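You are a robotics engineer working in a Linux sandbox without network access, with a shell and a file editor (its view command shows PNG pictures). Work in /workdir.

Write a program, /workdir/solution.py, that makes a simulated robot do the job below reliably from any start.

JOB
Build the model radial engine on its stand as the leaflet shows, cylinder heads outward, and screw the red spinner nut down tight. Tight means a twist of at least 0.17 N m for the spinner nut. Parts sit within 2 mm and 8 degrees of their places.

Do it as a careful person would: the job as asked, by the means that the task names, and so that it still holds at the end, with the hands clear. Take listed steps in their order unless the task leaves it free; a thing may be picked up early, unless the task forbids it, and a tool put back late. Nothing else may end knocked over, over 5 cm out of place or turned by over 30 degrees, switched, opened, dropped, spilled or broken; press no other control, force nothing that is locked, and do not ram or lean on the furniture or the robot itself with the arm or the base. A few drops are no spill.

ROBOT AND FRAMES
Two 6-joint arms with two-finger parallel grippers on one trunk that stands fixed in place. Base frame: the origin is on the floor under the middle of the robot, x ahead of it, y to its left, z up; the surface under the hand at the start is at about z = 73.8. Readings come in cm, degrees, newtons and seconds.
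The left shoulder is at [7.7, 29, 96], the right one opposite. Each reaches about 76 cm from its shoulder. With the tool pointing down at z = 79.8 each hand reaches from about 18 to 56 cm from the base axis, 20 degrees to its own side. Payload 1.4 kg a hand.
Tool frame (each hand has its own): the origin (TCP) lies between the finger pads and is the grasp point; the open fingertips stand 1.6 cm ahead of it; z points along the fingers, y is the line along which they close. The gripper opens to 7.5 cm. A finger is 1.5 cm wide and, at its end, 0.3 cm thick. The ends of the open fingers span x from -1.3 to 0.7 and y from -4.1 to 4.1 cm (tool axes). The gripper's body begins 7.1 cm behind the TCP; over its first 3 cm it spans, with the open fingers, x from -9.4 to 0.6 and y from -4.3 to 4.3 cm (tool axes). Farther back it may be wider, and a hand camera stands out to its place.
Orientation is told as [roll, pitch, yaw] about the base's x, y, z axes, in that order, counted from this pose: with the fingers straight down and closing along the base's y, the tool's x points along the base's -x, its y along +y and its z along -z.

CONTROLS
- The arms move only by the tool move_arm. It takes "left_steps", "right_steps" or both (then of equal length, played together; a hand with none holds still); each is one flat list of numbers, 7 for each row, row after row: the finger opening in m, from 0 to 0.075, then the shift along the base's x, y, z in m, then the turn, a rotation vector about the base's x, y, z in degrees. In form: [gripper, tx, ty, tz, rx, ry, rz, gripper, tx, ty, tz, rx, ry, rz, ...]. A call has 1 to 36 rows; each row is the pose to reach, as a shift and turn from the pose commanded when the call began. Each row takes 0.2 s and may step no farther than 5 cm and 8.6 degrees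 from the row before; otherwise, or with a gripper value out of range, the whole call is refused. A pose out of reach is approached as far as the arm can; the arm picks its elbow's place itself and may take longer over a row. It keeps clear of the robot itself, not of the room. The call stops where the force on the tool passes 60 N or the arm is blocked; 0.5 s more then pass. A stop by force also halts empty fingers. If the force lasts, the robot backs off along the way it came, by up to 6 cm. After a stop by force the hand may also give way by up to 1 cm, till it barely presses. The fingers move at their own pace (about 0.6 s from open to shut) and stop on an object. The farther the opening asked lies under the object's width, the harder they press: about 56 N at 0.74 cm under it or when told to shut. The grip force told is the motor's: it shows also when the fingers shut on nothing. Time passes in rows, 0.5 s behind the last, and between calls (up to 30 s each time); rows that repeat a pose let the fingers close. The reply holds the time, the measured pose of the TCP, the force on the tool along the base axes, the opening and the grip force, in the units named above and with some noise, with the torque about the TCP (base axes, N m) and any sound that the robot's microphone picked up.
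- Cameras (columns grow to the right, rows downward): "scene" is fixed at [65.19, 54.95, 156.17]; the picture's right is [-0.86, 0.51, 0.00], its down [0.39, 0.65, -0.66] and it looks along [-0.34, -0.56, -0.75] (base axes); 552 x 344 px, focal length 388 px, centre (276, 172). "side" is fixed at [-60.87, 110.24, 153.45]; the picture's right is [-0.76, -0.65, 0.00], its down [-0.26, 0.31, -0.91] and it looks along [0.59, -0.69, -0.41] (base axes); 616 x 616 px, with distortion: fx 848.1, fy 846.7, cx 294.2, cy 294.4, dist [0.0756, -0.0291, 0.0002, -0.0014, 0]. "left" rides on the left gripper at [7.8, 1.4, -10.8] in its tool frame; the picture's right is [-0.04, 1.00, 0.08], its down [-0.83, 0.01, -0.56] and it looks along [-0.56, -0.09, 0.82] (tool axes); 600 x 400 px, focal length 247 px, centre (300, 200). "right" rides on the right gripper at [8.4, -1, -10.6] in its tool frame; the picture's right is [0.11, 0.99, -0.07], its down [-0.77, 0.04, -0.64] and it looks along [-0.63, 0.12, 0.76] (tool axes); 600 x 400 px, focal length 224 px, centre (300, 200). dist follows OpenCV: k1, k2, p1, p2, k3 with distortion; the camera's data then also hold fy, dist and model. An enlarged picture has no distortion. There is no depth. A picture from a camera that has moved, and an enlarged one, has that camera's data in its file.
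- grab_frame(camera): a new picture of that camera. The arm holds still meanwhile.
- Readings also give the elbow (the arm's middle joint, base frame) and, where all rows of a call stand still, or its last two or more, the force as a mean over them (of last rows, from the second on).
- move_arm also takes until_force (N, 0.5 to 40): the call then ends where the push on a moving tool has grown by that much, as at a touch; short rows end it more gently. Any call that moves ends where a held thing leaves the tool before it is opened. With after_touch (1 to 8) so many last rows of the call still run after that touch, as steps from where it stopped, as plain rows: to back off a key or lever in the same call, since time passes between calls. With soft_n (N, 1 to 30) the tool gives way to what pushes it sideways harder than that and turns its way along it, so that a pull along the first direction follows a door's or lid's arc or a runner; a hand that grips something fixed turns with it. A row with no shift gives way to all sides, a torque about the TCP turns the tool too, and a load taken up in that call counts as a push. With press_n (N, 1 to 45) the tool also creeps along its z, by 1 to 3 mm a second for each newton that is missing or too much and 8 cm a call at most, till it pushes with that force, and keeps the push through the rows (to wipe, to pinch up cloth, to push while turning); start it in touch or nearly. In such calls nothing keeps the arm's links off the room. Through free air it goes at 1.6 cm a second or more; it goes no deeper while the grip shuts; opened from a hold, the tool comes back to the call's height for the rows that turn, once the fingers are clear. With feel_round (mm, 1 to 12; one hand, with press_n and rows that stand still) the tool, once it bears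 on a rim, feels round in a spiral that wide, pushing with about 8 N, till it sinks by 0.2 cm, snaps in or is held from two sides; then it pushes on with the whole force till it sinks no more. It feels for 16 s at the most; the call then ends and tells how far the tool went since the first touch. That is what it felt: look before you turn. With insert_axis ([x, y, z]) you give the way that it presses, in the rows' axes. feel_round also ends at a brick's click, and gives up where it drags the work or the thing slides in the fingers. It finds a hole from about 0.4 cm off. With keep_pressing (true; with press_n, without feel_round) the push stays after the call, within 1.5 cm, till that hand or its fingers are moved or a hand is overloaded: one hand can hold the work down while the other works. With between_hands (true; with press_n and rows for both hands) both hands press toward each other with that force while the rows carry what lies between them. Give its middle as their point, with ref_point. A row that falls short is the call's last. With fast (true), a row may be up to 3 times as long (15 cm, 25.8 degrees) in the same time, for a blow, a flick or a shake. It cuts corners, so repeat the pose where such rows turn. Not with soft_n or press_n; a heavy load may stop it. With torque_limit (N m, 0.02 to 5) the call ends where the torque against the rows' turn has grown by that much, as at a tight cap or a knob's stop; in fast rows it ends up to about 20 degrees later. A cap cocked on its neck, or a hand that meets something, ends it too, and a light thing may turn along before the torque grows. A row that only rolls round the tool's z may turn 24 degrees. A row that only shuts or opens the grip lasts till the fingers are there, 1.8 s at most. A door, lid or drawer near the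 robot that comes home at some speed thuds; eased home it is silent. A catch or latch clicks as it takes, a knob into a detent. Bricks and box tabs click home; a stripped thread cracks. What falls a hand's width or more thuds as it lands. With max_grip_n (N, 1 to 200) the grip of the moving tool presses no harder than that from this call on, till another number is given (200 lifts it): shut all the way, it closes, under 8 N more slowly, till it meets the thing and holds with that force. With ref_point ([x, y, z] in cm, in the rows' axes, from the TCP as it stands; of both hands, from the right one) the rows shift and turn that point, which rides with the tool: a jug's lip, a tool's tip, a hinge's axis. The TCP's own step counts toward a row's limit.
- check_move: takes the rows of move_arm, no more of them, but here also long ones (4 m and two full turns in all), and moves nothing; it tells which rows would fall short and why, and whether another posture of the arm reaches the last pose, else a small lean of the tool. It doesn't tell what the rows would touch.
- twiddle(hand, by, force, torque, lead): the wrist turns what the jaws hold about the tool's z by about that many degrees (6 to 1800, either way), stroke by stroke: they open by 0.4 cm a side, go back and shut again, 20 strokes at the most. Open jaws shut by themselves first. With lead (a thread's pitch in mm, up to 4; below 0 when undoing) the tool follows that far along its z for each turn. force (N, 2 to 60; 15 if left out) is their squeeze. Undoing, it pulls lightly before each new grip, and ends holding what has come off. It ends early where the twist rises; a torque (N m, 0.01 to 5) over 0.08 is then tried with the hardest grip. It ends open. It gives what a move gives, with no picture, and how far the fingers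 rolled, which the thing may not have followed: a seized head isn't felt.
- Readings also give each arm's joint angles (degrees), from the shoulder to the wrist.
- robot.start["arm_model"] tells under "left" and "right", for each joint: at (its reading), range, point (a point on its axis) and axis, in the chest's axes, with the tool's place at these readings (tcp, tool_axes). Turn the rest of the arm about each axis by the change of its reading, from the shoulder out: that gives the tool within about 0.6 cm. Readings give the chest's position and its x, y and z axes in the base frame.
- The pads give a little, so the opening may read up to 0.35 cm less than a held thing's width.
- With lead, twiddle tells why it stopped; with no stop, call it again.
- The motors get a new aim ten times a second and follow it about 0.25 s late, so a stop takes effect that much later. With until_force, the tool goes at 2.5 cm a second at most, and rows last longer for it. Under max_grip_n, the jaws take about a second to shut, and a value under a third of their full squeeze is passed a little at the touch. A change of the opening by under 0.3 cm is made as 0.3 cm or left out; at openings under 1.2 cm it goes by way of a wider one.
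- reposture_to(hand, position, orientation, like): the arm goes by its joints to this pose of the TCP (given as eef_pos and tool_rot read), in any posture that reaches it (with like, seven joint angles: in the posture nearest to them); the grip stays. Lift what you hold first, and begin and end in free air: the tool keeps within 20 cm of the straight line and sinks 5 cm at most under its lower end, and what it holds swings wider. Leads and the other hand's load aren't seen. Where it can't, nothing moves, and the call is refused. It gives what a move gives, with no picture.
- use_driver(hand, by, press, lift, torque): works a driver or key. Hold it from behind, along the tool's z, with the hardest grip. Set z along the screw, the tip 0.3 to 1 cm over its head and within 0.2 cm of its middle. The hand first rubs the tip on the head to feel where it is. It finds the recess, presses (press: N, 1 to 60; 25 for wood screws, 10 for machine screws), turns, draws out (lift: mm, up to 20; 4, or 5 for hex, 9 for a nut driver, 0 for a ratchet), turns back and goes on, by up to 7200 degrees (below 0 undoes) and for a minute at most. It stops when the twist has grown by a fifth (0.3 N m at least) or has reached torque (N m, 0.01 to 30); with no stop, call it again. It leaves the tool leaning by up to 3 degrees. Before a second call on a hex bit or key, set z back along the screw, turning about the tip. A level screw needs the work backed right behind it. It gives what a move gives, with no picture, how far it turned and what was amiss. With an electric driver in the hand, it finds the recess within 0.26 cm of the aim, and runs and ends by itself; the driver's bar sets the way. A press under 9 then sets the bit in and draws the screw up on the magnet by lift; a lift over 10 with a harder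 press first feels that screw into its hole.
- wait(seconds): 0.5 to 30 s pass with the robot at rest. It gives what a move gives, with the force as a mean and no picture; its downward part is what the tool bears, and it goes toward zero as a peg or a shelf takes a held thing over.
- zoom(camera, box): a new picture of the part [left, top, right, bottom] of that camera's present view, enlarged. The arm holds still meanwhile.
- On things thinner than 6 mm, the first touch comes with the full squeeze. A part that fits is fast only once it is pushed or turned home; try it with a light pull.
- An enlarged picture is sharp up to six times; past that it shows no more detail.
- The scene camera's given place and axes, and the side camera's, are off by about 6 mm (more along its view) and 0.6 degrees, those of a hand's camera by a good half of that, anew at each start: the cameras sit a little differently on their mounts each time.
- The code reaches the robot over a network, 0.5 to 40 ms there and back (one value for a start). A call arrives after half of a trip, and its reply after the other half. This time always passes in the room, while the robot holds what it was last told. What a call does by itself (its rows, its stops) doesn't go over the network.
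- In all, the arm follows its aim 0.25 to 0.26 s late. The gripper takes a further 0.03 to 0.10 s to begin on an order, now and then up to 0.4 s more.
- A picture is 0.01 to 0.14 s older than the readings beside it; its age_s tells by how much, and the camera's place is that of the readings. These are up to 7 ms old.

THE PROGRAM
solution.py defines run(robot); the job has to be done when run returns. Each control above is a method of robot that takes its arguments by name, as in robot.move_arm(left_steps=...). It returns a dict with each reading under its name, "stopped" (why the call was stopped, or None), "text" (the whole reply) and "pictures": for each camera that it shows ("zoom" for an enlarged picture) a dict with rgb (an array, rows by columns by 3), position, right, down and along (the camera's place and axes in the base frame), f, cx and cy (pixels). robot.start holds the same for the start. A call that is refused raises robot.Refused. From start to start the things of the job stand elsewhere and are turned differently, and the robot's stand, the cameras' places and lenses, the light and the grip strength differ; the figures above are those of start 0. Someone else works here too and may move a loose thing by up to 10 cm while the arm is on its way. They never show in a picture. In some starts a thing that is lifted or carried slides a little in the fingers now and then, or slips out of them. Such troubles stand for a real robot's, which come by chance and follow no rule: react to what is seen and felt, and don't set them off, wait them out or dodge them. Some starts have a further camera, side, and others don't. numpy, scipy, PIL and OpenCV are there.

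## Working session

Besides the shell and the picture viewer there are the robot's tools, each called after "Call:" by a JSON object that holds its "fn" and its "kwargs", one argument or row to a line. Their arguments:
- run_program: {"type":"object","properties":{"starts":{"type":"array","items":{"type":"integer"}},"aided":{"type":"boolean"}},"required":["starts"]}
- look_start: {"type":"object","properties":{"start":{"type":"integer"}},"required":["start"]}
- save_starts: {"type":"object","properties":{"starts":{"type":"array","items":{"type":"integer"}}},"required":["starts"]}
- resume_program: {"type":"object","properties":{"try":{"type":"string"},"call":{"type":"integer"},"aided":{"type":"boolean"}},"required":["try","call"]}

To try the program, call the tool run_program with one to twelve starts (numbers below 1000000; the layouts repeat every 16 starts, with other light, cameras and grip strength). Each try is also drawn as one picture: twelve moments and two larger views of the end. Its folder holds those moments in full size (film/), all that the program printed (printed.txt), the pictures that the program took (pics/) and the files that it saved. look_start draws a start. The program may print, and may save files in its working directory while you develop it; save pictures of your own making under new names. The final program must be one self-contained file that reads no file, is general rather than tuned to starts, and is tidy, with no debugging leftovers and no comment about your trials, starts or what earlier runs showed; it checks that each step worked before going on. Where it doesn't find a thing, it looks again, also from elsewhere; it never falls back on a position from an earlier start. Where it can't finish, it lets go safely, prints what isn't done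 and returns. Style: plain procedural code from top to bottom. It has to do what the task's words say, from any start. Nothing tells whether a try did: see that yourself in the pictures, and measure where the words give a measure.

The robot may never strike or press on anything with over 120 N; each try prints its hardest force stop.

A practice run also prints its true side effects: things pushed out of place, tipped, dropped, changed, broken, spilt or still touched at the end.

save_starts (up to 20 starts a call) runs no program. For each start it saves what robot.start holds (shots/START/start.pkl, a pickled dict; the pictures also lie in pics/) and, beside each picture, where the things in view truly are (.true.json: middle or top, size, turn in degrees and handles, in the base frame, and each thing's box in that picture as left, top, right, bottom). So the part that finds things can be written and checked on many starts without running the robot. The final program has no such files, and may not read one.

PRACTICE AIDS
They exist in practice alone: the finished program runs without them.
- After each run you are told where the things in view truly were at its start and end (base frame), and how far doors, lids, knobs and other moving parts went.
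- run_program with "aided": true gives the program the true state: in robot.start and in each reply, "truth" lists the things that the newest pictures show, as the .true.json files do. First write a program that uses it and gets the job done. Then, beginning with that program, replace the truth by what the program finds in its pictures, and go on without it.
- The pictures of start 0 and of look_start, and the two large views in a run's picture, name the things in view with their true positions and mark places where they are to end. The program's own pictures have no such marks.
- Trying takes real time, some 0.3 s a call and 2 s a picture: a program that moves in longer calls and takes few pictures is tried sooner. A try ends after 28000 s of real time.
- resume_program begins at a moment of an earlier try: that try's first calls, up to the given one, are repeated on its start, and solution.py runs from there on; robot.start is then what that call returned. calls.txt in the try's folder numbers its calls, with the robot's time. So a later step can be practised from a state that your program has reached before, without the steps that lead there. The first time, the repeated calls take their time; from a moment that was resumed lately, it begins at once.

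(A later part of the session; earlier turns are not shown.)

```bash
cd /workdir && wc -l src/*.py && cat src/a_head.py src/b_shape.py src/c_models.py
```

```text
   134 src/a_head.py
   120 src/b_shape.py
   139 src/c_models.py
   193 src/d_vision.py
   200 src/f_motion.py
   133 src/g_looking.py
   274 src/h_finding.py
   107 src/i_survey.py
   219 src/j_planning.py
   296 src/k_handling.py
    72 src/l_ring.py
    79 src/m_nut.py
    64 src/z_run.py
  2030 total
"""Builds the model radial engine on its stand. Lengths are in cm, angles in degrees, poses are 4 x 4 matrices."""
from itertools import product
from types import SimpleNamespace as Record

import cv2
import numpy as np
from scipy import ndimage
from scipy.optimize import least_squares
from scipy.sparse.csgraph import dijkstra
from scipy.spatial import ConvexHull
from scipy.spatial.distance import cdist
from scipy.spatial.transform import Rotation


# ---------------------------------------------------------------- geometry

def unit(v):
    v = np.asarray(v, float)
    return v / np.maximum(np.linalg.norm(v, axis=-1, keepdims=True), 1e-12)


def shift(*xyz):
    pose = np.eye(4)
    pose[:3, 3] = np.ravel(xyz)
    return pose


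def spin(axis, angle):
    """Turn about the x (0), y (1) or z (2) axis; an array of angles gives an array of poses."""
    angle = np.radians(angle)
    i, j = (axis + 1) % 3, (axis + 2) % 3
    pose = np.tile(np.eye(4), np.shape(angle) + (1, 1))
    pose[..., i, i] = pose[..., j, j] = np.cos(angle)
    pose[..., j, i] = np.sin(angle)
    pose[..., i, j] = -np.sin(angle)
    return pose


def inverse(pose):
    return np.linalg.inv(pose)


def carry(pose, points):
    return np.asarray(points) @ pose[:3, :3].T + pose[:3, 3]


def nudged(pose, step):
    """The pose shifted by step[:3] and turned about its own origin by the rotation vector step[3:]."""
    out = pose.copy()
    out[:3, :3] = cv2.Rodrigues(np.radians(np.asarray(step[3:], float)))[0] @ pose[:3, :3]
    out[:3, 3] += step[:3]
    return out


def offset(start, end):
    """The step that nudges start onto end."""
    turn = Rotation.from_matrix(end[..., :3, :3] @ start[..., :3, :3].swapaxes(-1, -2)).as_rotvec(degrees=True)
    return np.concatenate([end[..., :3, 3] - start[..., :3, 3], turn], -1)


def length(v):
    return np.linalg.norm(v, axis=-1)


def angle_between(a, b):
    return np.degrees(np.arccos(np.clip(np.sum(unit(a) * unit(b), axis=-1), -1, 1)))


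def lean(pose):
    return angle_between(pose[..., :3, 2], (0, 0, 1))


def heading(pose):
    return np.degrees(np.arctan2(pose[1, 0], pose[0, 0]))


def upright(pose):
    return shift(pose[:3, 3]) @ spin(2, heading(pose))


def raised(pose, step):
    out = pose.copy()
    out[..., :3, 3] += step
    return out


def close_to(one, other, distance, angle):
    return length(offset(one, other) / np.repeat((distance, angle), 3)) < 1


# ---------------------------------------------------------------- the arms' kinematics

SIDE = {"left": 1, "right": -1}
OTHER = {"left": "right", "right": "left"}
SHOULDER = {"left": np.array([6, 30, 96.0]), "right": np.array([6, -30, 96.0])}
SHOULDER_OUT, UPPER_ARM, FOREARM, FOREARM_BEND, WRIST = 2.0, 26.4, 25.224, 13.76, 7.4
WRIST_TO_TCP = np.array([4.4, 0, 16.63])
JOINT_LOW = np.array([-148, -88, 14, -88, 2, -118.0])
JOINT_HIGH = np.array([173, 118, 175, 88, 178, 118.0])
POINT_DOWN = np.diag([-1.0, 1, -1, 1])


def links(hand, q):
    """Poses of shoulder, elbow, wrist, wrist's end and tool at the joint angles q."""
    q, side = np.asarray(q, float), SIDE[hand]
    shoulder = shift(SHOULDER[hand]) @ spin(2, -side * q[..., 0]) @ shift(SHOULDER_OUT, 0, 0) @ spin(1, q[..., 1])
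    elbow = shoulder @ shift(0, 0, UPPER_ARM) @ spin(1, q[..., 2] - FOREARM_BEND)
    wrist = elbow @ shift(0, 0, FOREARM) @ spin(1, q[..., 3] + FOREARM_BEND)
    end = wrist @ shift(0, 0, WRIST) @ spin(0, side * (90 - q[..., 4]))
    return shoulder, elbow, wrist, end, end @ spin(2, -side * q[..., 5]) @ shift(WRIST_TO_TCP)


def tool_at(hand, q):
    return links(hand, q)[-1]


def joints_for(arm, pose):
    """Joint angles for tool poses, and how many degrees they keep from their limits (below 0: out of reach)."""
    side, axes = SIDE[arm.hand], pose[..., :3, :3]
    end = pose[..., :3, 3] - axes @ WRIST_TO_TCP - SHOULDER[arm.hand]
    swing = np.degrees(np.arctan2(end[..., 1], end[..., 0]))
    local = spin(2, -swing)[..., :3, :3] @ axes
    pitch = np.arctan2(local[..., 0, 2], local[..., 2, 2]) % (2 * np.pi)
    out = length(end[..., :2]) - SHOULDER_OUT - WRIST * np.sin(pitch)
    up = end[..., 2] - WRIST * np.cos(pitch)
    stretch = (out ** 2 + up ** 2 - UPPER_ARM ** 2 - FOREARM ** 2) / (2 * UPPER_ARM * FOREARM)
    bend = np.arccos(np.clip(stretch, -1, 1))
    rise = np.degrees(np.arctan2(out, up) - np.arctan2(FOREARM * np.sin(bend), UPPER_ARM + FOREARM * np.cos(bend)))
    elbow = np.degrees(bend) + FOREARM_BEND
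    q = np.stack([-side * swing, rise, elbow, np.degrees(pitch) - rise - elbow,
                  90 + side * np.degrees(np.arcsin(np.clip(local[..., 1, 2], -1, 1))),
                  -side * np.degrees(np.arctan2(local[..., 1, 0], local[..., 1, 1]))], -1)
    room = np.minimum(q - arm.errors[:6] - JOINT_LOW, JOINT_HIGH + arm.errors[:6] - q).min(-1)
    return q, np.minimum(room, 60 * (1 - stretch))


# ---------------------------------------------------------------- shapes: edges to look for, solids that hide and block

def solid(points):
    """The convex hull of the points."""
    points = np.reshape(points, (-1, 3))
    hull = ConvexHull(points)
    middle = (points.min(0) + points.max(0)) / 2
    planes = hull.equations[np.unique(hull.equations.round(3), axis=0, return_index=True)[1]]
    return Record(planes=planes, corners=points[hull.vertices], middle=middle, radius=length(points - middle).max())


def loft(rings, filled=True, drawn=True):
    """A surface through rings of points. Its edge samples hold place, direction, both face normals and length."""
    rings = np.asarray(rings, float)
    ahead = np.roll(rings, -1, 1)
    faces = unit(np.cross(ahead[1:] - rings[:-1], rings[1:] - ahead[:-1]))
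    edges = np.vstack([np.dstack([rings[:-1], rings[1:], faces, np.roll(faces, 1, 1)]).reshape(-1, 12),
                       np.dstack([rings[1:-1], ahead[1:-1], faces[:-1], faces[1:]]).reshape(-1, 12)])
    span = edges[:, 3:6] - edges[:, :3]
    counts = np.ceil(length(span) / 0.0913).astype(int) * drawn
    index = np.repeat(np.arange(len(edges)), counts)
    along = (np.arange(len(index)) - (np.cumsum(counts) - counts)[index] + 0.5) / counts[index]
    samples = np.c_[edges[index, :3] + along[:, None] * span[index], unit(span[index]), edges[index, 6:],
                    length(span[index]) / counts[index]]
    return Record(edges=samples, solids=[solid(rings)] if filled else [])


def lathe(profile, pose=np.eye(4), sides=48, **options):
    """A turned surface; the profile lists (radius, height), from below outward and up."""
    angle = np.arange(sides) * 2 * np.pi / sides
    return loft([carry(pose, np.c_[r * np.cos(angle), r * np.sin(angle), np.full(sides, z)]) for r, z in profile],
                **options)


def slab(sections, pose=np.eye(4), **options):
    """A body of rectangular sections (x0, x1, y0, y1, z), from below upward."""
    rings = [[(x0, y0, z), (x1, y0, z), (x1, y1, z), (x0, y1, z)] for x0, x1, y0, y1, z in sections]
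    rings = [[np.mean(rings[0], 0)] * 4] + rings + [[np.mean(rings[-1], 0)] * 4]
    return loft(carry(pose, rings), **options)


def box(x0, x1, y0, y1, z0, z1, pose=np.eye(4), **options):
    return slab([(x0, x1, y0, y1, z0), (x0, x1, y0, y1, z1)], pose, **options)


def rod(start, end, radius, **options):
    span = np.subtract(end, start)
    pose = shift(start) @ spin(2, np.degrees(np.arctan2(span[1], span[0]))) @ spin(1, angle_between(span, (0, 0, 1)))
    return lathe([(0, 0), (radius, 0), (radius, length(span)), (0, length(span))], pose, 16, **options)


def joined(*pieces):
    edges = np.vstack([piece.edges for piece in pieces])
    solids = [one for piece in pieces for one in piece.solids]
    corners = np.vstack([one.corners for one in solids])
    return Record(edges=edges, sharp=angle_between(edges[:, 6:9], edges[:, 9:12]) > 33, solids=solids,
                  middles=np.array([one.middle for one in solids]), radii=np.array([one.radius for one in solids]),
                  hull=solid(corners))


def scaled(shape, factor):
    solids = [Record(planes=one.planes * (1, 1, 1, factor), corners=one.corners * factor, middle=one.middle * factor,
                     radius=one.radius * factor) for one in shape.solids]
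    return joined(Record(edges=shape.edges * np.r_[[factor] * 3, np.ones(9), factor], solids=solids))


def moved(shape, pose):
    edges = np.c_[carry(pose, shape.edges[:, :3]), (shape.edges[:, 3:12].reshape(-1, 3) @ pose[:3, :3].T).reshape(-1, 9),
                  shape.edges[:, 12]]
    return Record(edges=edges, solids=[solid(carry(pose, one.corners)) for one in shape.solids])


def skin(shape, spacing):
    """Points spread over the surface of a shape's solids."""
    points = [one.corners for one in shape.solids]
    for one in shape.solids:
        for triangle in one.corners[ConvexHull(one.corners).simplices]:
            n = int(2 * np.ptp(triangle, axis=0).max() / spacing) + 1
            points.append(np.array([(i, j, n - i - j) for i in range(n + 1) for j in range(n + 1 - i)]) @ triangle / n)
    points = np.vstack(points)
    return points[np.unique((points / spacing).round(), axis=0, return_index=True)[1]]


def distances(points, bodies, reach):
    """How far each point is from the bodies, given as (shape, pose): reach at the most, below 0 inside."""
    nearest = np.full(len(points), float(reach))
    for shape, pose in bodies:
        apart = points - carry(pose, shape.hull.middle)
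        index = np.flatnonzero(np.einsum("ij,ij->i", apart, apart) < (shape.hull.radius + reach) ** 2)
        if len(index):
            local = (points[index] - pose[:3, 3]) @ pose[:3, :3]
            close = cdist(shape.middles, local) < shape.radii[:, None] + reach
            for k in np.flatnonzero(close.any(1)):
                planes, which = shape.solids[k].planes, index[close[k]]
                nearest[which] = np.minimum(nearest[which], (planes[:, :3] @ local[close[k]].T + planes[:, 3:]).max(0))
    return nearest


def hidden(points, eye, bodies):
    """Which points the bodies hide from the eye."""
    covered = np.zeros(len(points), bool)
    for shape, pose in bodies:
        back = inverse(pose)
        origin = carry(back, eye)
        rays = carry(back, points) - origin
        far = length(rays)
        middles = shape.middles - origin
        nearest = np.clip(middles @ rays.T / far, 0, far)
        passing = (middles ** 2).sum(1)[:, None] - nearest * (2 * middles @ rays.T / far - nearest)
        close = passing < shape.radii[:, None] ** 2
        for k in np.flatnonzero(close.any(1)):
            which = np.flatnonzero(close[k] & ~covered)
            planes = shape.solids[k].planes
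            slope = rays[which] @ planes[:, :3].T + 1e-12
            crossing = -(planes[:, :3] @ origin + planes[:, 3] + 0.012) / slope
            entry = np.where(slope < 0, crossing, 0).max(1, initial=0)
            covered[which] = entry < np.where(slope > 0, crossing, 1).min(1, initial=1)
    return covered


# ---------------------------------------------------------------- the kit and the gripper, at nominal size

PLATE_RADIUS, PLATE_TOP, CASE_TOP, SOCKET_DEPTH, PIN_HEIGHT = 9.7, 3.2, 6.21, 1.2, 0.615
SHAFT_LENGTH, BORE, CYLINDER_OUT, BARREL_HEIGHT = 9.8, 0.525, 7.18, 1.6
PIN_ANGLES = 10 + 40 * np.arange(9)


def stand_shape():
    pin = [(0, 0), (0.234, 0), (0.234, 0.335), (0.199, 0.466), (0.129, 0.568), (0, PIN_HEIGHT)]
    floor = CASE_TOP - SOCKET_DEPTH
    return joined(lathe([(0, 0), (7.74, 0), (7.74, 0.95), (0, 0.95)]),
                  lathe([(0, 2.608), (PLATE_RADIUS, 2.608), (PLATE_RADIUS, 3.144), (0, PLATE_TOP)], sides=96),
                  lathe([(0, PLATE_TOP), (4.221, PLATE_TOP), (4.221, 5.976), (4.039, CASE_TOP), (0, CASE_TOP)], sides=72),
                  lathe([(2.5, CASE_TOP), (2.008, CASE_TOP), (2.008, floor), (0, floor)], spin(2, 45), 4, filled=False),
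                  *[lathe(pin, spin(2, angle) @ shift(out, 0, PLATE_TOP), 16)
                    for angle, out in product(PIN_ANGLES, (5.517, 8.43))])


def crankshaft_shape():
    return joined(box(-1.365, 1.365, -1.365, 1.365, 0, 1.17),
                  lathe([(0, 1.2), (0.492, 1.2), (0.492, 8.605), (0.252, 8.81)]),
                  lathe([(0.252, 8.81), (0.252, 9.77), (0.21, SHAFT_LENGTH), (0, SHAFT_LENGTH)], sides=24))


def rocker_shape(side):
    around = np.radians(np.add.outer([0, 90, 180, 270], [0, 30, 60, 90]).ravel())
    corners = (2.2, 0.7 * side) + np.repeat([(0.3, 0.2), (-0.3, 0.2), (-0.3, -0.2), (0.3, -0.2)], 4, 0)
    levels = [(0.002, 1.906), (0.095, 1.931), (0.165, 2.0), (0.19, 2.096), (0.19, 2.75), (0.165, 2.845),
              (0.095, 2.915), (0.002, 2.94)]
    rings = [np.c_[corners + r * np.c_[np.cos(around), np.sin(around)], np.full(16, z)] for r, z in levels]
    return loft([[rings[0].mean(0)] * 16, *rings, [rings[-1].mean(0)] * 16])


def cylinder_shape(fine):
    """The head points along x."""
    axis = shift(0, 0, BARREL_HEIGHT) @ spin(1, 90)
    profiles = [[(0, -2.7), (1.086, -2.7), (1.086, -2.489), (0, -2.489)],
                [(0, 1.91), (1.08, 1.91), (0.896, 2.304), (0, 2.304)]]
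    if fine:
        fins = [(-2.39 + 0.24 * k, 1.236) for k in range(13)] + [(0.61 + 0.24 * k, 1.388) for k in range(6)]
        profiles += [[(0, x), (r, x), (r, x + 0.1), (0, x + 0.1)] for x, r in fins]
        profiles += [[(0.971, -2.489), (0.971, 0.61)], [(1.113, 0.61), (1.113, 1.91)]]
    else:
        profiles += [[(1.236, -2.39), (1.236, 0.61)], [(0, 0.61), (1.388, 0.61), (1.388, 1.91), (0, 1.91)]]
    return joined(box(-2.397, 1.993, -0.795, 0.795, 0, 0.693), *[lathe(profile, axis, 32) for profile in profiles],
                  *[rod((-2.609, 0.298 * side, 2.86), (1.9, 0.709 * side, 2.933), 0.06) for side in (1, -1)],
                  rocker_shape(1), rocker_shape(-1))


def disc_shape(*rim):
    return joined(lathe([(BORE, 0), (rim[0][0], 0), *rim, (BORE, rim[-1][1]), (BORE, 0)]))


def gear_shape(root, tip, height, teeth):
    angle = np.add.outer(np.arange(teeth), [-0.29, -0.28, 0.28, 0.29]).ravel() * 2 * np.pi / teeth
    rim = np.tile([root, tip, tip, root], teeth)
    rings = [np.c_[r * np.cos(angle), r * np.sin(angle), np.full(len(angle), z)]
             for r, z in ((BORE, 0), (rim, 0), (rim, height), (BORE, height), (BORE, 0))]
    return joined(loft(rings, filled=False), lathe([(root, 0), (root, height)], drawn=False))


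def ring_shape(fine):
    turns = spin(2, np.arange(0, 360, 20))
    stud = [(0, 1.045), (0.188, 1.045), (0.188, 1.288), (0, 1.288)]
    wall = [(3.007, 0), (4, 0), (4, 0.904), (3.859, 1.045), (3.148, 1.045), (3.007, 0.904), (3.007, 0), (4, 0)]
    return joined(lathe(wall, sides=72, filled=False),
                  *[box(3.04, 3.92, -0.62, 0.62, 0, 0.95, turn, drawn=False) for turn in turns],
                  *[lathe(stud, turn @ shift(3.508, 0, 0), 12) for turn in turns if fine])


def propeller_shape():
    around = np.arange(24) * np.pi / 12
    sections = [(1.1, 0.748, 0.45, 24), (2.99, 0.852, 0.35, 22), (5.44, 1.292, 0.15, 14), (8.47, 1.237, 0.1, 11),
                (10.42, 0.863, 0.1, 9), (11.23, 0.307, 0.05, 9), (11.23, 0, 0, 0)]
    rings = [carry(shift(x, 0, 0.7) @ spin(0, twist), np.c_[0 * around, wide * np.cos(around), thick * np.sin(around)])
             for x, wide, thick, twist in sections]
    return joined(disc_shape((1.4, 1.4)), loft(rings), loft(carry(spin(2, 180), rings)))


def nut_shape():
    return joined(lathe([(0, 0), (1.306, 0), (1.306, 0.971), (1.171, 1.65), (0.824, 2.3), (0.06, 2.95), (0, 2.95)]))


def resize_kit(w, scale):
    """Describes the stand and each kind of part, in the leaflet's order, at the given size.

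    period: the turn after which a part looks the same (0: round); tooth: the same for its fine shape;
    rests: turns about its x axis at which it can lie; colour: against a board of (100, 100, 100)."""
    table = [
        ("crankshaft", crankshaft_shape(), None, 90, 0, (0, 97), (65, 69, 76)),
        ("cylinder", cylinder_shape(False), cylinder_shape(True), 360, 0, (0, 75, -75, 105, -105, 180), (19, 20, 21)),
        ("brass gear", disc_shape((2.9, 1.3)), gear_shape(2.815, 2.91, 1.3, 44), 0, 360 / 44, (0,), (52, 43, 19)),
        ("ignition ring", ring_shape(False), ring_shape(True), 0, 20, (0,), (55, 38, 20)),
        ("gear cover", disc_shape((2.7, 0.89), (1.9, 1.4)), None, 0, 0, (0, 180, 90), (57, 67, 77)),
        ("steel gear", disc_shape((1.695, 1.1)), gear_shape(1.606, 1.705, 1.1, 26), 0, 360 / 26, (0, 90), (62, 67, 74)),
        ("nose case", disc_shape((2.0, 0.89), (1.2, 1.4)), None, 0, 0, (0, 180, 90), (31, 45, 61)),
        ("spacer", disc_shape((1.1, 1.1)), None, 0, 0, (0, 90), (19, 20, 21)),
        ("propeller", propeller_shape(), None, 180, 0, (0,), (72, 52, 40)),
        ("spinner nut", nut_shape(), None, 0, 0, (0, 100), (57, 21, 20))]
    w.scale, w.stand_shape, w.kinds = scale, scaled(stand_shape(), scale), {}
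    for name, rough, fine, period, tooth, rests, colour in table:
        shape = scaled(rough, scale)
        w.kinds[name] = Record(name=name, shape=shape, fine=scaled(fine, scale) if fine else shape, period=period,
                               tooth=tooth, rests=[resting(shape, spin(0, angle)) for angle in rests],
                               colour=np.array(colour), skin=skin(shape, 0.7),
                               count=len(PIN_ANGLES) if name == "cylinder" else 1)


def resting(shape, pose, floor=0.0):
    """The pose raised or lowered so that the shape touches the floor."""
    return shift(0, 0, floor - carry(pose, shape.hull.corners)[:, 2].min()) @ pose


def finger_shape():
    """The finger on the tool's +y side, with the gripper shut."""
    sections = [(-6.232, 0.608, 0.34, 2.277, -4.7), (-2.888, 0.619, 0.095, 0.741, -1.045),
                (-0.611, 0.625, 0, 0.296, 1.45), (-0.361, 0.475, 0.02, 0.216, 1.6), (0.175, 0.175, 0.1, 0.1, 1.6)]
    rings = [[(x0, y0, z), (x1, y0, z), (x1, y1, z), (x0, min(y1, 1.04), z)] for x0, x1, y0, y1, z in sections]
    return joined(loft(rings, filled=False), loft(rings[:2], drawn=False), loft(rings[1:], drawn=False),
                  slab([(-9.8, 0.6, 0.3, 2.3, -6.9), (-9.8, 0.6, 0.3, 2.3, -5.2), (-6.2, 0.6, 0.34, 2.27, -4.7)],
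                       drawn=False))


FINGER = finger_shape()
MIRROR = np.diag([1.0, -1, 1, 1])
PALM = joined(box(-9.4, 0.6, -4.3, 4.3, -8.8, -7.1), box(-9.4, -6, -1.7, 1.7, -11.2, -8.8),
              rod((-4.4, 0, -8.8), (-4.4, 0, -20), 3.0))
WRIST_MOTORS = skin(joined(rod((3, 0, 6.5), (-11, 0, 6.5), 3.5), rod((0, -4, 0), (0, 4, 0), 3.8)), 1.6)
HAND_BULK = joined(box(-11, 11, -7, 7, -16, 2), box(-16, 0, -6, 6, -30, -16))
FOREARM_BULK = joined(rod((0, 0, -4), (0, 0, FOREARM + 4), 6))
TRUNK = joined(slab([(-10, front, -44.5, 44.5, z) for front, z in ((15, 77.6), (16.5, 79.2), (16.5, 86.8), (15, 88.4))]),
               rod((0, 0, 86), (0, 0, 160), 8),
               *[rod(shoulder - (0, 0, 10), shoulder + (0, 0, 5), 9) for shoulder in SHOULDER.values()])


def gripper_bodies(tool, gap):
    return [(PALM, tool), (FINGER, tool @ shift(0, gap / 2, 0)), (FINGER, tool @ MIRROR @ shift(0, gap / 2, 0))]
```

```bash
cd /workdir && cat src/d_vision.py src/f_motion.py
```

```text
# ---------------------------------------------------------------- fitting shapes to pictures

def as_view(picture):
    """A picture with its camera's pose; own lists the bodies of the gripper that it rides on."""
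    pose = shift(picture["position"])
    axes = np.c_[picture["right"], picture["down"], picture["along"]]
    pose[:3, :3] = Rotation.from_matrix(axes).as_matrix()
    return Record(rgb=np.asarray(picture["rgb"], np.uint8), pose=pose, f=picture["f"], own=[],
                  centre=np.array([picture["cx"], picture["cy"]]) - 0.5)


def project(view, points):
    local = (points - view.pose[:3, 3]) @ view.pose[:3, :3]
    return view.centre + view.f * local[..., :2] / np.maximum(local[..., 2:], 0.1)


def sight(view, pixels):
    flat = (np.asarray(pixels, float) - view.centre) / view.f
    return unit(flat @ view.pose[:3, :2].T + view.pose[:3, 2])


def in_frame(view, pixels, border=2):
    return np.all((pixels > border) & (pixels < np.array(view.rgb.shape[1::-1]) - 1 - border), axis=-1)


def cropped(view, point, radius):
    """The part of a view that shows what lies within a radius of a point."""
    right = unit(np.cross(view.pose[:3, 1], point - view.pose[:3, 3]))
    down = np.cross(unit(point - view.pose[:3, 3]), right)
    corners = point + radius * np.array([right + down, right - down, down - right, -right - down])
    full = np.array(view.rgb.shape[1::-1])
    ahead = carry(inverse(view.pose), corners)[:, 2].min() > 1
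    pixels = project(view, corners) if ahead else np.array([(0, 0), full])
    low = np.clip(pixels.min(0) - 8, 0, full - 4).astype(int)
    high = np.clip(pixels.max(0) + 8, low + 4, full).astype(int)
    return Record(rgb=view.rgb[low[1]:high[1], low[0]:high[0]], pose=view.pose, f=view.f, centre=view.centre - low,
                  own=view.own, smoothed={})


def smoothed(view, blur):
    """The picture blurred, with its dark tones spread and its colours stressed."""
    if blur not in view.smoothed:
        tones = np.sqrt(cv2.GaussianBlur(view.rgb.astype(np.float32), (0, 0), blur) + 8) * 20
        mix = np.array([[0.33, 0.34, 0.33], [0.7, -0.7, 0], [0.4, 0.4, -0.8]], np.float32)
        view.smoothed[blur] = cv2.transform(tones, mix)
    return view.smoothed[blur]


def sample(image, pixels):
    pixels = np.asarray(pixels, np.float32)
    return cv2.remap(image, pixels, None, cv2.INTER_LINEAR, borderMode=cv2.BORDER_REPLICATE)


def outline(view, shape, pose, others=(), spacing=3.0):
    """Evenly spread points on the edges that should show: index in the shape, place, direction and weight."""
    edges = shape.edges
    toward = carry(inverse(pose), view.pose[:3, 3]) - edges[:, :3]
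    first = np.einsum("ij,ij->i", toward, edges[:, 6:9]) > 0
    second = np.einsum("ij,ij->i", toward, edges[:, 9:12]) > 0
    index = np.flatnonzero((first != second) | (shape.sharp & first))
    toward = toward[index]
    extent = view.f * edges[index, 12] * length(np.cross(edges[index, 3:6], toward)) / length(toward) ** 2
    weights = np.diff(np.floor(np.cumsum(extent) / spacing), prepend=0)
    index, weights = index[weights > 0], weights[weights > 0]
    points = carry(pose, edges[index, :3])
    keep = in_frame(view, project(view, points))
    keep[keep] = ~hidden(points[keep], view.pose[:3, 3], [(shape, pose), *view.own, *others])
    return index[keep], points[keep], edges[index[keep], 3:6] @ pose[:3, :3].T, weights[keep]


def across(view, points, directions):
    """Pixels of edge points and the edges' normals in the picture."""
    pixels = project(view, points)
    along = unit(project(view, points + 0.01 * directions) - pixels)
    return pixels, along[:, ::-1] * (1, -1)


def edge_peaks(view, pixels, normals, blur, reach):
    """Along each normal: the offsets of the picture's edges that run the same way, and their strengths (0 to 1)."""
    stride = max(0.5, blur / 1.5)
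    steps = np.arange(-np.ceil(reach / stride) - 2, np.ceil(reach / stride) + 3) * stride
    line = pixels[:, None] + steps[:, None] * normals[:, None]
    beside = normals[:, None, ::-1] * (1.0, -1.0) * max(1.0, blur)
    one, two = sample(smoothed(view, blur), line + beside), sample(smoothed(view, blur), line - beside)
    slope = length((one + two)[:, 2:] - (one + two)[:, :-2]) / (4 * stride)
    sideways = length(one - two)[:, 2:-2] / (2 * max(1.0, blur))
    before, here, after = slope[:, :-2], slope[:, 1:-1], slope[:, 2:]
    contrast = here * np.hypot(blur, 0.8) * 2.5
    strength = ((here > before) & (here >= after)) * contrast ** 2 / (contrast ** 2 + 12.0 ** 2)
    strength *= here ** 2 / (here ** 2 + 4 * sideways ** 2 + 1e-9)
    fraction = np.clip((after - before) / np.maximum(2 * (2 * here - before - after), 1e-6), -0.5, 0.5)
    return steps[2:-2] + stride * fraction, strength


def pixel_rates(view, points, pixels, normals):
    """How far each edge point moves along its normal in the picture for a shift along x, y and z."""
    depth = (points - view.pose[:3, 3]) @ view.pose[:3, 2]
    local = np.c_[normals * view.f, -np.sum(normals * (pixels - view.centre), 1)] / depth[:, None]
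    return local @ view.pose[:3, :3].T


def stiffness(shifts, turns, axes=np.eye(3)):
    """Weights of a belief about a pose, from its spreads along and about the given axes."""
    frame = np.kron(np.eye(2), axes[:3, :3])
    return frame @ np.diag(1 / np.r_[np.ones(3) * shifts, np.ones(3) * turns] ** 2) @ frame.T


def fit(views, shape, pose, belief, others=(), slack=0.25, expected=None):
    """Moves a shape from a pose that is off by about slack until its edges lie on those in the views."""
    expected = pose if expected is None else expected
    result = Record(pose=pose, support=0.0, seen=0.0, weights=belief)
    views = [cropped(view, carry(pose, shape.hull.middle), 1.2 * shape.hull.radius + 4 * slack) for view in views]
    scales = [view.f / length(pose[:3, 3] - view.pose[:3, 3]) for view in views]
    rounds = max(1, int(np.ceil(np.log(slack * max(scales) / 0.7) / np.log(1.6)))) + 2
    for stage in range(rounds):
        sets = []
        for view, scale in zip(views, scales):
            spread = max(0.7, slack * scale / 1.6 ** stage)
            blur = 0.7 if spread < 2.5 else 1.5 if spread < 6 else 3.0
            _, points, directions, weights = outline(view, shape, pose, others, 3.0 if spread < 2.5 else 6.0)
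            if len(points) > 5:
                pixels, normals = across(view, points, directions)
                rates = pixel_rates(view, points, pixels, normals)
                rates = np.c_[rates, np.radians(np.cross(points - pose[:3, 3], rates))]
                sets.append((rates, weights, spread, *edge_peaks(view, pixels, normals, blur, 3 * spread + 1)))
        if not sets:
            return Record(pose=pose, support=0.0, seen=0.0, weights=belief)
        step = np.zeros(6)
        for _ in range(5):
            matrix, pull, found, seen = belief.copy(), belief @ offset(pose, expected), 0.0, 0.0
            for rates, weights, spread, places, strength in sets:
                miss = places - (rates @ step)[:, None]
                votes = strength * np.exp(-0.5 * (miss / spread) ** 2)
                total = votes.sum(1) + 1e-9
                trust = weights * total / (total + 0.3) / (4 * spread ** 2)
                matrix += rates.T @ (rates * trust[:, None])
                pull += rates.T @ (trust * (votes * places).sum(1) / total)
                found += weights @ np.sqrt((strength * np.exp(-0.5 * (miss / 1.2) ** 2)).max(1))
                seen += weights.sum()
            step = np.linalg.solve(matrix, pull)
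        pose = nudged(pose, step)
        result = Record(pose=pose, support=found / seen, seen=seen, weights=matrix)
    return result


def best_of(results):
    return max(results, key=lambda result: result.support)


def edge_map(view, middle, half, cell):
    """A small view aimed at a point, cell cm a pixel, with the strength and doubled direction of its edges."""
    view, toward = cropped(view, middle, half), middle - view.pose[:3, 3]
    right = unit(np.cross(view.pose[:3, 1], toward))
    pose = view.pose.copy()
    pose[:3, :3] = np.c_[right, np.cross(unit(toward), right), unit(toward)]
    size = 2 * int(half / cell) + 1
    small = Record(pose=pose, f=length(toward) / cell, centre=np.full(2, size // 2), own=view.own,
                   rgb=np.empty((size, size, 0)))
    grid = np.dstack(np.meshgrid(np.arange(size), np.arange(size)))
    pixels = project(view, pose[:3, 3] + sight(small, grid))
    blur = max(0.7, round(1.4 * length(pixels[size // 2, size // 2] - pixels[size // 2, size // 2 + 1])) / 2)
    image = sample(smoothed(view, blur), pixels)
    dx, dy = cv2.Sobel(image, -1, 1, 0, scale=0.3), cv2.Sobel(image, -1, 0, 1, scale=0.3)
    power = (dx ** 2 + dy ** 2).sum(2)
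    small.valid = ndimage.binary_erosion(in_frame(view, pixels))
    small.strength = power / (power + 12.0 ** 2) * small.valid
    small.direction = np.arctan2(2 * (dx * dy).sum(2), (dx ** 2 - dy ** 2).sum(2))
    return small


def search(view, shape, poses, reach, others=(), cell=0.08):
    """Slides the shape, in each of the poses, across the view; returns (score, pose) pairs, the best first."""
    middle = np.mean([carry(pose, shape.hull.middle) for pose in poses], 0)
    small = edge_map(view, middle, 1.1 * shape.hull.radius + reach + 0.3, cell)
    span = int(reach / cell)
    layers = []
    for k in range(12):
        layer = (small.strength * np.exp(4 * (np.cos(small.direction - k * np.pi / 6) - 1))).astype(np.float32)
        layer = cv2.GaussianBlur(layer, (0, 0), 0.8) - 0.7 * cv2.GaussianBlur(layer, (0, 0), 5)
        layers.append(np.pad(layer, span))
    windows = np.lib.stride_tricks.sliding_window_view(np.array(layers), (2 * span + 1,) * 2, axis=(1, 2))
    results = []
    for pose in poses:
        _, points, directions, weights = outline(small, shape, pose, others, 2.5)
        pixels, normals = across(small, points, directions)
        column, row = pixels.round().astype(int).T
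        layer = np.round(np.arctan2(normals[:, 1], normals[:, 0]) * 12 / np.pi).astype(int) % 12
        scores = np.tensordot(weights.astype(np.float32), windows[layer, row, column], 1) / (weights.sum() + 10)
        down, right = np.subtract(np.unravel_index(scores.argmax(), scores.shape), span)
        results.append((scores.max(), shift(small.pose[:3, :2] @ (right, down) * cell) @ pose))
    return sorted(results, key=lambda result: -result[0])


# ---------------------------------------------------------------- moving the arms

OPEN = 7.5
DRAG = np.array([0.38, 0.7, 0.4, 0.5, 0.55, 0.38])
BACKLASH = np.array([0.12, 0.04, 0, 0, 0.1, 0.04])
LEVERS = np.array([[0, 1, 0, 0, 0, 0], [0, 0.8, 1, 0, 0, 0], [0, 0.3, 0.35, 1, 0, 0], [0, 0, 0, 0, 1, 0]])
SWEEP = np.array([0.7, 0.6, 0.55, 0.4, 0.3, 0.2])
PALM_SKIN = np.vstack([skin(PALM, 1.4), np.linspace((0.6, -4.3, -8.8), (0.6, 4.3, -8.8), 30)])
FINGER_SKIN = np.vstack([skin(Record(solids=[one]), spacing) for one, spacing in zip(FINGER.solids, (0.7, 0.35, 1.2))])


def new_arm(hand, start):
    """What is known of an arm: its camera's mount, its joints' errors, and the lag that friction gives them."""
    mount = inverse(read_pose(start, hand)) @ as_view(start["pictures"][hand]).pose
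    camera = joined(box(-1.4, 1.4, -1.4, 1.4, -2.8, 0.2, mount), rod(carry(mount, (0, 0, -1.3)), (-4.4, 0, -13), 0.7))
    return Record(hand=hand, mount=mount, lens=as_view(start["pictures"][hand]), errors=np.zeros(12), held=None,
                  aim=read_pose(start, hand), aim_known=False, opening=OPEN, failed=[], sag=np.zeros(6),
                  drag=DRAG.copy(), way=np.zeros(6), skin=np.vstack([PALM_SKIN, skin(camera, 0.8)]))


def read_pose(reply, hand):
    pose = shift(reply[hand + "_eef_pos"])
    pose[:3, :3] = Rotation.from_euler("xyz", reply[hand + "_tool_rot"], degrees=True).as_matrix()
    return pose @ POINT_DOWN


def misreading(errors, q):
    """How far the joints truly are from their readings: a fixed offset each, and a bend under the arm's weight."""
    slopes = np.concatenate([np.cumsum(q[..., 1:4], -1), q[..., 4:5]], -1) - (0, FOREARM_BEND, 0, 90)
    return errors[:6] + errors[6:12] * (np.sin(np.radians(slopes)) @ LEVERS)


def take_in(w, reply):
    w.reply = reply
    for hand, arm in w.arms.items():
        arm.readings = joints_for(arm, read_pose(reply, hand))[0] - BACKLASH * arm.way
        arm.q = arm.readings + misreading(arm.errors, arm.readings)
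        arm.tool = tool_at(hand, arm.q)
        arm.gap = reply[hand + "_finger_gap"]


def play(w, arm, commands, **options):
    """Sends rows of joint angles. After a call that ended early, the pose that the arm aims at is roughly known."""
    poses = tool_at(arm.hand, commands - misreading(arm.errors, np.array(commands)))
    rows = []
    for start, end in zip([arm.aim, *poses], poses):
        step = offset(start, end)
        count = int(max(length(step[:3]) / 4.8, length(step[3:]) / 7.5)) + 1
        rows += [nudged(start, step * (k + 1) / count) for k in range(count)]
    while rows:
        steps = np.array([offset(arm.aim, row) for row in rows[:36]])
        steps = steps[np.cumsum(length(steps[:, 3:]) > 85) == 0]
        flat = np.c_[np.full(len(steps), arm.opening / 100), steps[:, :3] / 100, steps[:, 3:]].ravel().tolist()
        take_in(w, w.robot.move_arm(**{arm.hand + "_steps": flat}, **options))
        if w.reply["stopped"] or any("out of reach" in key for key in w.reply):
            note("STOPPED", w.reply["stopped"], [(k, v) for k, v in w.reply.items() if "reach" in k])  #dev
            arm.aim, arm.aim_known = read_pose(w.reply, arm.hand), False
            return False
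        arm.aim, rows = rows[len(steps) - 1], rows[len(steps):]
    return True


def renew_aim(w, arm):
    """In free air: tells the arm an absolute pose, so that the pose it aims at is known exactly again."""
    if not arm.aim_known:
        position, orientation, joints = [w.reply[arm.hand + name] for name in ("_eef_pos", "_tool_rot", "_joint angles")]
        try:
            reply = w.robot.reposture_to(hand=arm.hand, position=position, orientation=orientation, like=joints)
        except w.robot.Refused:
            note("REFUSED reposture")  #dev
            return
        arm.aim, arm.aim_known = read_pose(w.reply, arm.hand), True
        take_in(w, reply)


def leading(arm, path, pace):
    """Rows along a path of joint angles, eased at both ends, with each joint told a little ahead of its friction."""
    path = np.vstack([arm.q, path])
    poses = tool_at(arm.hand, path)
    steps = np.array([offset(start, end) for start, end in zip(poses, poses[1:])])
    done = np.r_[0, np.cumsum(np.maximum(length(steps[:, :3]) / pace, length(steps[:, 3:]) / min(6, 4 * pace)) + 1e-9)]
    time = np.linspace(0, 1, int(1.2 * done[-1]) + 3)[1:]
    time = (time + time ** 2 * (3 - 2 * time)) / 2 * done[-1]
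    rows, anchor = [], arm.q
    for row in np.transpose([np.interp(time, done, joint) for joint in path.T]):
        moving = abs(row - anchor) > 0.04
        arm.way, anchor = np.where(moving, np.sign(row - anchor), arm.way), np.where(moving, row, anchor)
        rows.append(row + arm.sag + arm.way * arm.drag)
    return rows + rows[-1:]


def follow(w, arm, path, pace=3.0):
    """Moves through free air along a path of joint angles, and learns the joints' lag from where they come to rest."""
    if not play(w, arm, leading(arm, path, pace)):
        return False
    miss = np.clip(path[-1] - arm.q, -0.8, 0.8)
    arm.sag = np.clip(arm.sag + 0.35 * miss, -1.5, 1.5)
    arm.drag = np.clip(arm.drag + 0.08 * arm.way * miss, 0.4 * DRAG, 2.5 * DRAG)
    return True


def straight(arm, start, end):
    """Joint angles along the straight line between two tool poses, and the least room that they leave."""
    step = offset(start, end)
    count = int(max(length(step[:3]), length(step[3:]) / 4)) + 1
    path, room = joints_for(arm, np.array([nudged(start, step * (k + 1) / count) for k in range(count)]))
    return path, room.min()


def slide(w, arm, pose, pace=1.0):
    return follow(w, arm, straight(arm, arm.tool, pose)[0], pace)


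def home_in(w, arm, pose):
    """Slides to a pose, with up to three corrections; tells whether the tool got there."""
    for _ in range(4):
        if not slide(w, arm, pose) or close_to(pose, arm.tool, 0.22, 2) or not close_to(pose, arm.tool, 1.5, 9):
            break
    return close_to(pose, arm.tool, 0.45, 9)


def push(w, arm, poses, pace):
    """Moves through poses at which the tool may meet something; the soft joints then press it on lightly."""
    path = np.vstack([straight(arm, start, end)[0] for start, end in zip([arm.tool, *poses], poses)])
    return play(w, arm, leading(arm, path, pace))


def set_fingers(w, arm, opening, **options):
    arm.opening = float(np.clip(opening, 0, OPEN))
    take_in(w, w.robot.move_arm(**{arm.hand + "_steps": [arm.opening / 100, 0, 0, 0, 0, 0, 0] * 3}, **options))


def clearance(arm, q, opening, bodies, load=np.zeros((0, 3))):
    """How far hand, wrist and load keep from the bodies at these joint angles, beyond a margin that grows upward, and
    from the space that the robot, going by its readings, keeps free round its trunk."""
    finger, q, gaps = FINGER_SKIN + (0, opening / 2, 0), np.atleast_2d(q), []
    hand = np.vstack([finger, finger * (1, -1, 1), arm.skin])
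    margins = np.r_[np.interp(length(hand - (0, 0, 1.6)), (4, 9, 14), (0.1, 0.15, 0.7)), np.zeros(len(load)),
                    np.ones(len(WRIST_MOTORS))]
    for angles, things, margin in ((q, bodies, margins), (q - misreading(arm.errors, q), [(TRUNK, np.eye(4))], 0.4)):
        _, _, wrist, _, tool = links(arm.hand, angles)
        points = np.hstack([local @ pose[:, :3, :3].transpose(0, 2, 1) + pose[:, None, :3, 3]
                            for pose, local in ((tool, np.vstack([hand, load])), (wrist, WRIST_MOTORS))])
        gaps.append(distances(points.reshape(-1, 3), things, 3.0).reshape(len(q), -1) - margin)
    return np.hstack(gaps).min(1)


def way_points(arm, ends):
    """Joint angles by which a way between two poses may lead: above and beside them, and scattered in between."""
    inward = unit((SHOULDER[arm.hand] - ends[:, :3, 3]) * (1, 1, 0))
    poses = [raised(ends, back * inward + (0, 0, rise)) for rise, back in product((2, 4, 7, 11, 16, 22), (0, 4, 10, -5))]
    scatter = np.random.default_rng(len(arm.failed))
    between = np.linspace(*joints_for(arm, ends)[0], 5)[[0, 0, 1, 2, 3, 4, 4]]
    q = between + scatter.normal(size=(16, 7, 6)) * scatter.uniform(0.2, 1, (16, 7, 1)) * (15, 20, 20, 25, 20, 45)
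    q, room = joints_for(arm, np.vstack([*poses, *tool_at(arm.hand, q)]))
    return q[(room > 1.5) & (abs(q[:, 4] - 90) < 75)]


def travel(w, arm, pose):
    """Goes to a pose by the shortest way that keeps clear of everything known."""
    renew_aim(w, arm)
    ends, opening, other = np.array([arm.tool, pose]), max(arm.gap, arm.opening), w.arms[OTHER[arm.hand]]
    load = carry(arm.held.in_hand, arm.held.kind.skin) if arm.held else np.zeros((0, 3))
    bodies = obstacles(w) + [(HAND_BULK, other.tool), (FOREARM_BULK, links(other.hand, other.q)[1])]
    nodes = np.vstack([arm.q, joints_for(arm, pose)[0], way_points(arm, ends)])
    free = clearance(arm, nodes, opening, bodies, load)
    at_ends = free[:2]
    nodes = nodes[free >= needed_room(arm, nodes, ends, at_ends)]
    places = tool_at(arm.hand, nodes)[:, :3, 3]
    spans = cdist(nodes * SWEEP, nodes * SWEEP) + 0.5
    costs, lack = spans + cdist(places, places), {}
    while True:
        before, route = dijkstra(costs, indices=0, return_predecessors=True)[1], [1]
        while route[0]:
            route.insert(0, before[route[0]])
        unchecked = [edge for edge in zip(route, route[1:]) if edge not in lack]
        if not unchecked or len(lack) > 1500:
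            break
        for one, two in unchecked:
            path = np.linspace(nodes[one], nodes[two], int(1.3 * spans[one, two]) + 2)
            lack[one, two] = max(needed_room(arm, path, ends, at_ends) - clearance(arm, path, opening, bodies, load))
            costs[one, two] += 60 * max(0, lack[one, two]) + 1000 * (lack[one, two] > 0.9)
    worst = max(lack.get(edge, np.inf) for edge in zip(route, route[1:]))
    if worst > 0.2 or len(lack) > 60: note("tight travel", worst, len(lack), len(nodes), route)  #dev
    path = np.vstack([np.linspace(nodes[one], nodes[two], int(spans[one, two]) + 2)[1:]
                      for one, two in zip(route, route[1:])])
    return worst <= 0.9 and follow(w, arm, path, 2.5 if arm.held else 3.8)


def needed_room(arm, q, ends, at_ends):
    """The clearance wanted on the way: it grows with the distance from the way's ends, where it may be small."""
    away = cdist(tool_at(arm.hand, q)[:, :3, 3], ends[:, :3, 3])
    return np.minimum(1.5, (at_ends - 0.3 + 0.15 * away).min(1))


def park(w, arm):
    pose = shift(27, 37 * SIDE[arm.hand], 110) @ spin(2, 15 * SIDE[arm.hand]) @ spin(1, -27) @ POINT_DOWN
    return close_to(arm.tool, pose, 5, 30) or travel(w, arm, pose)
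```

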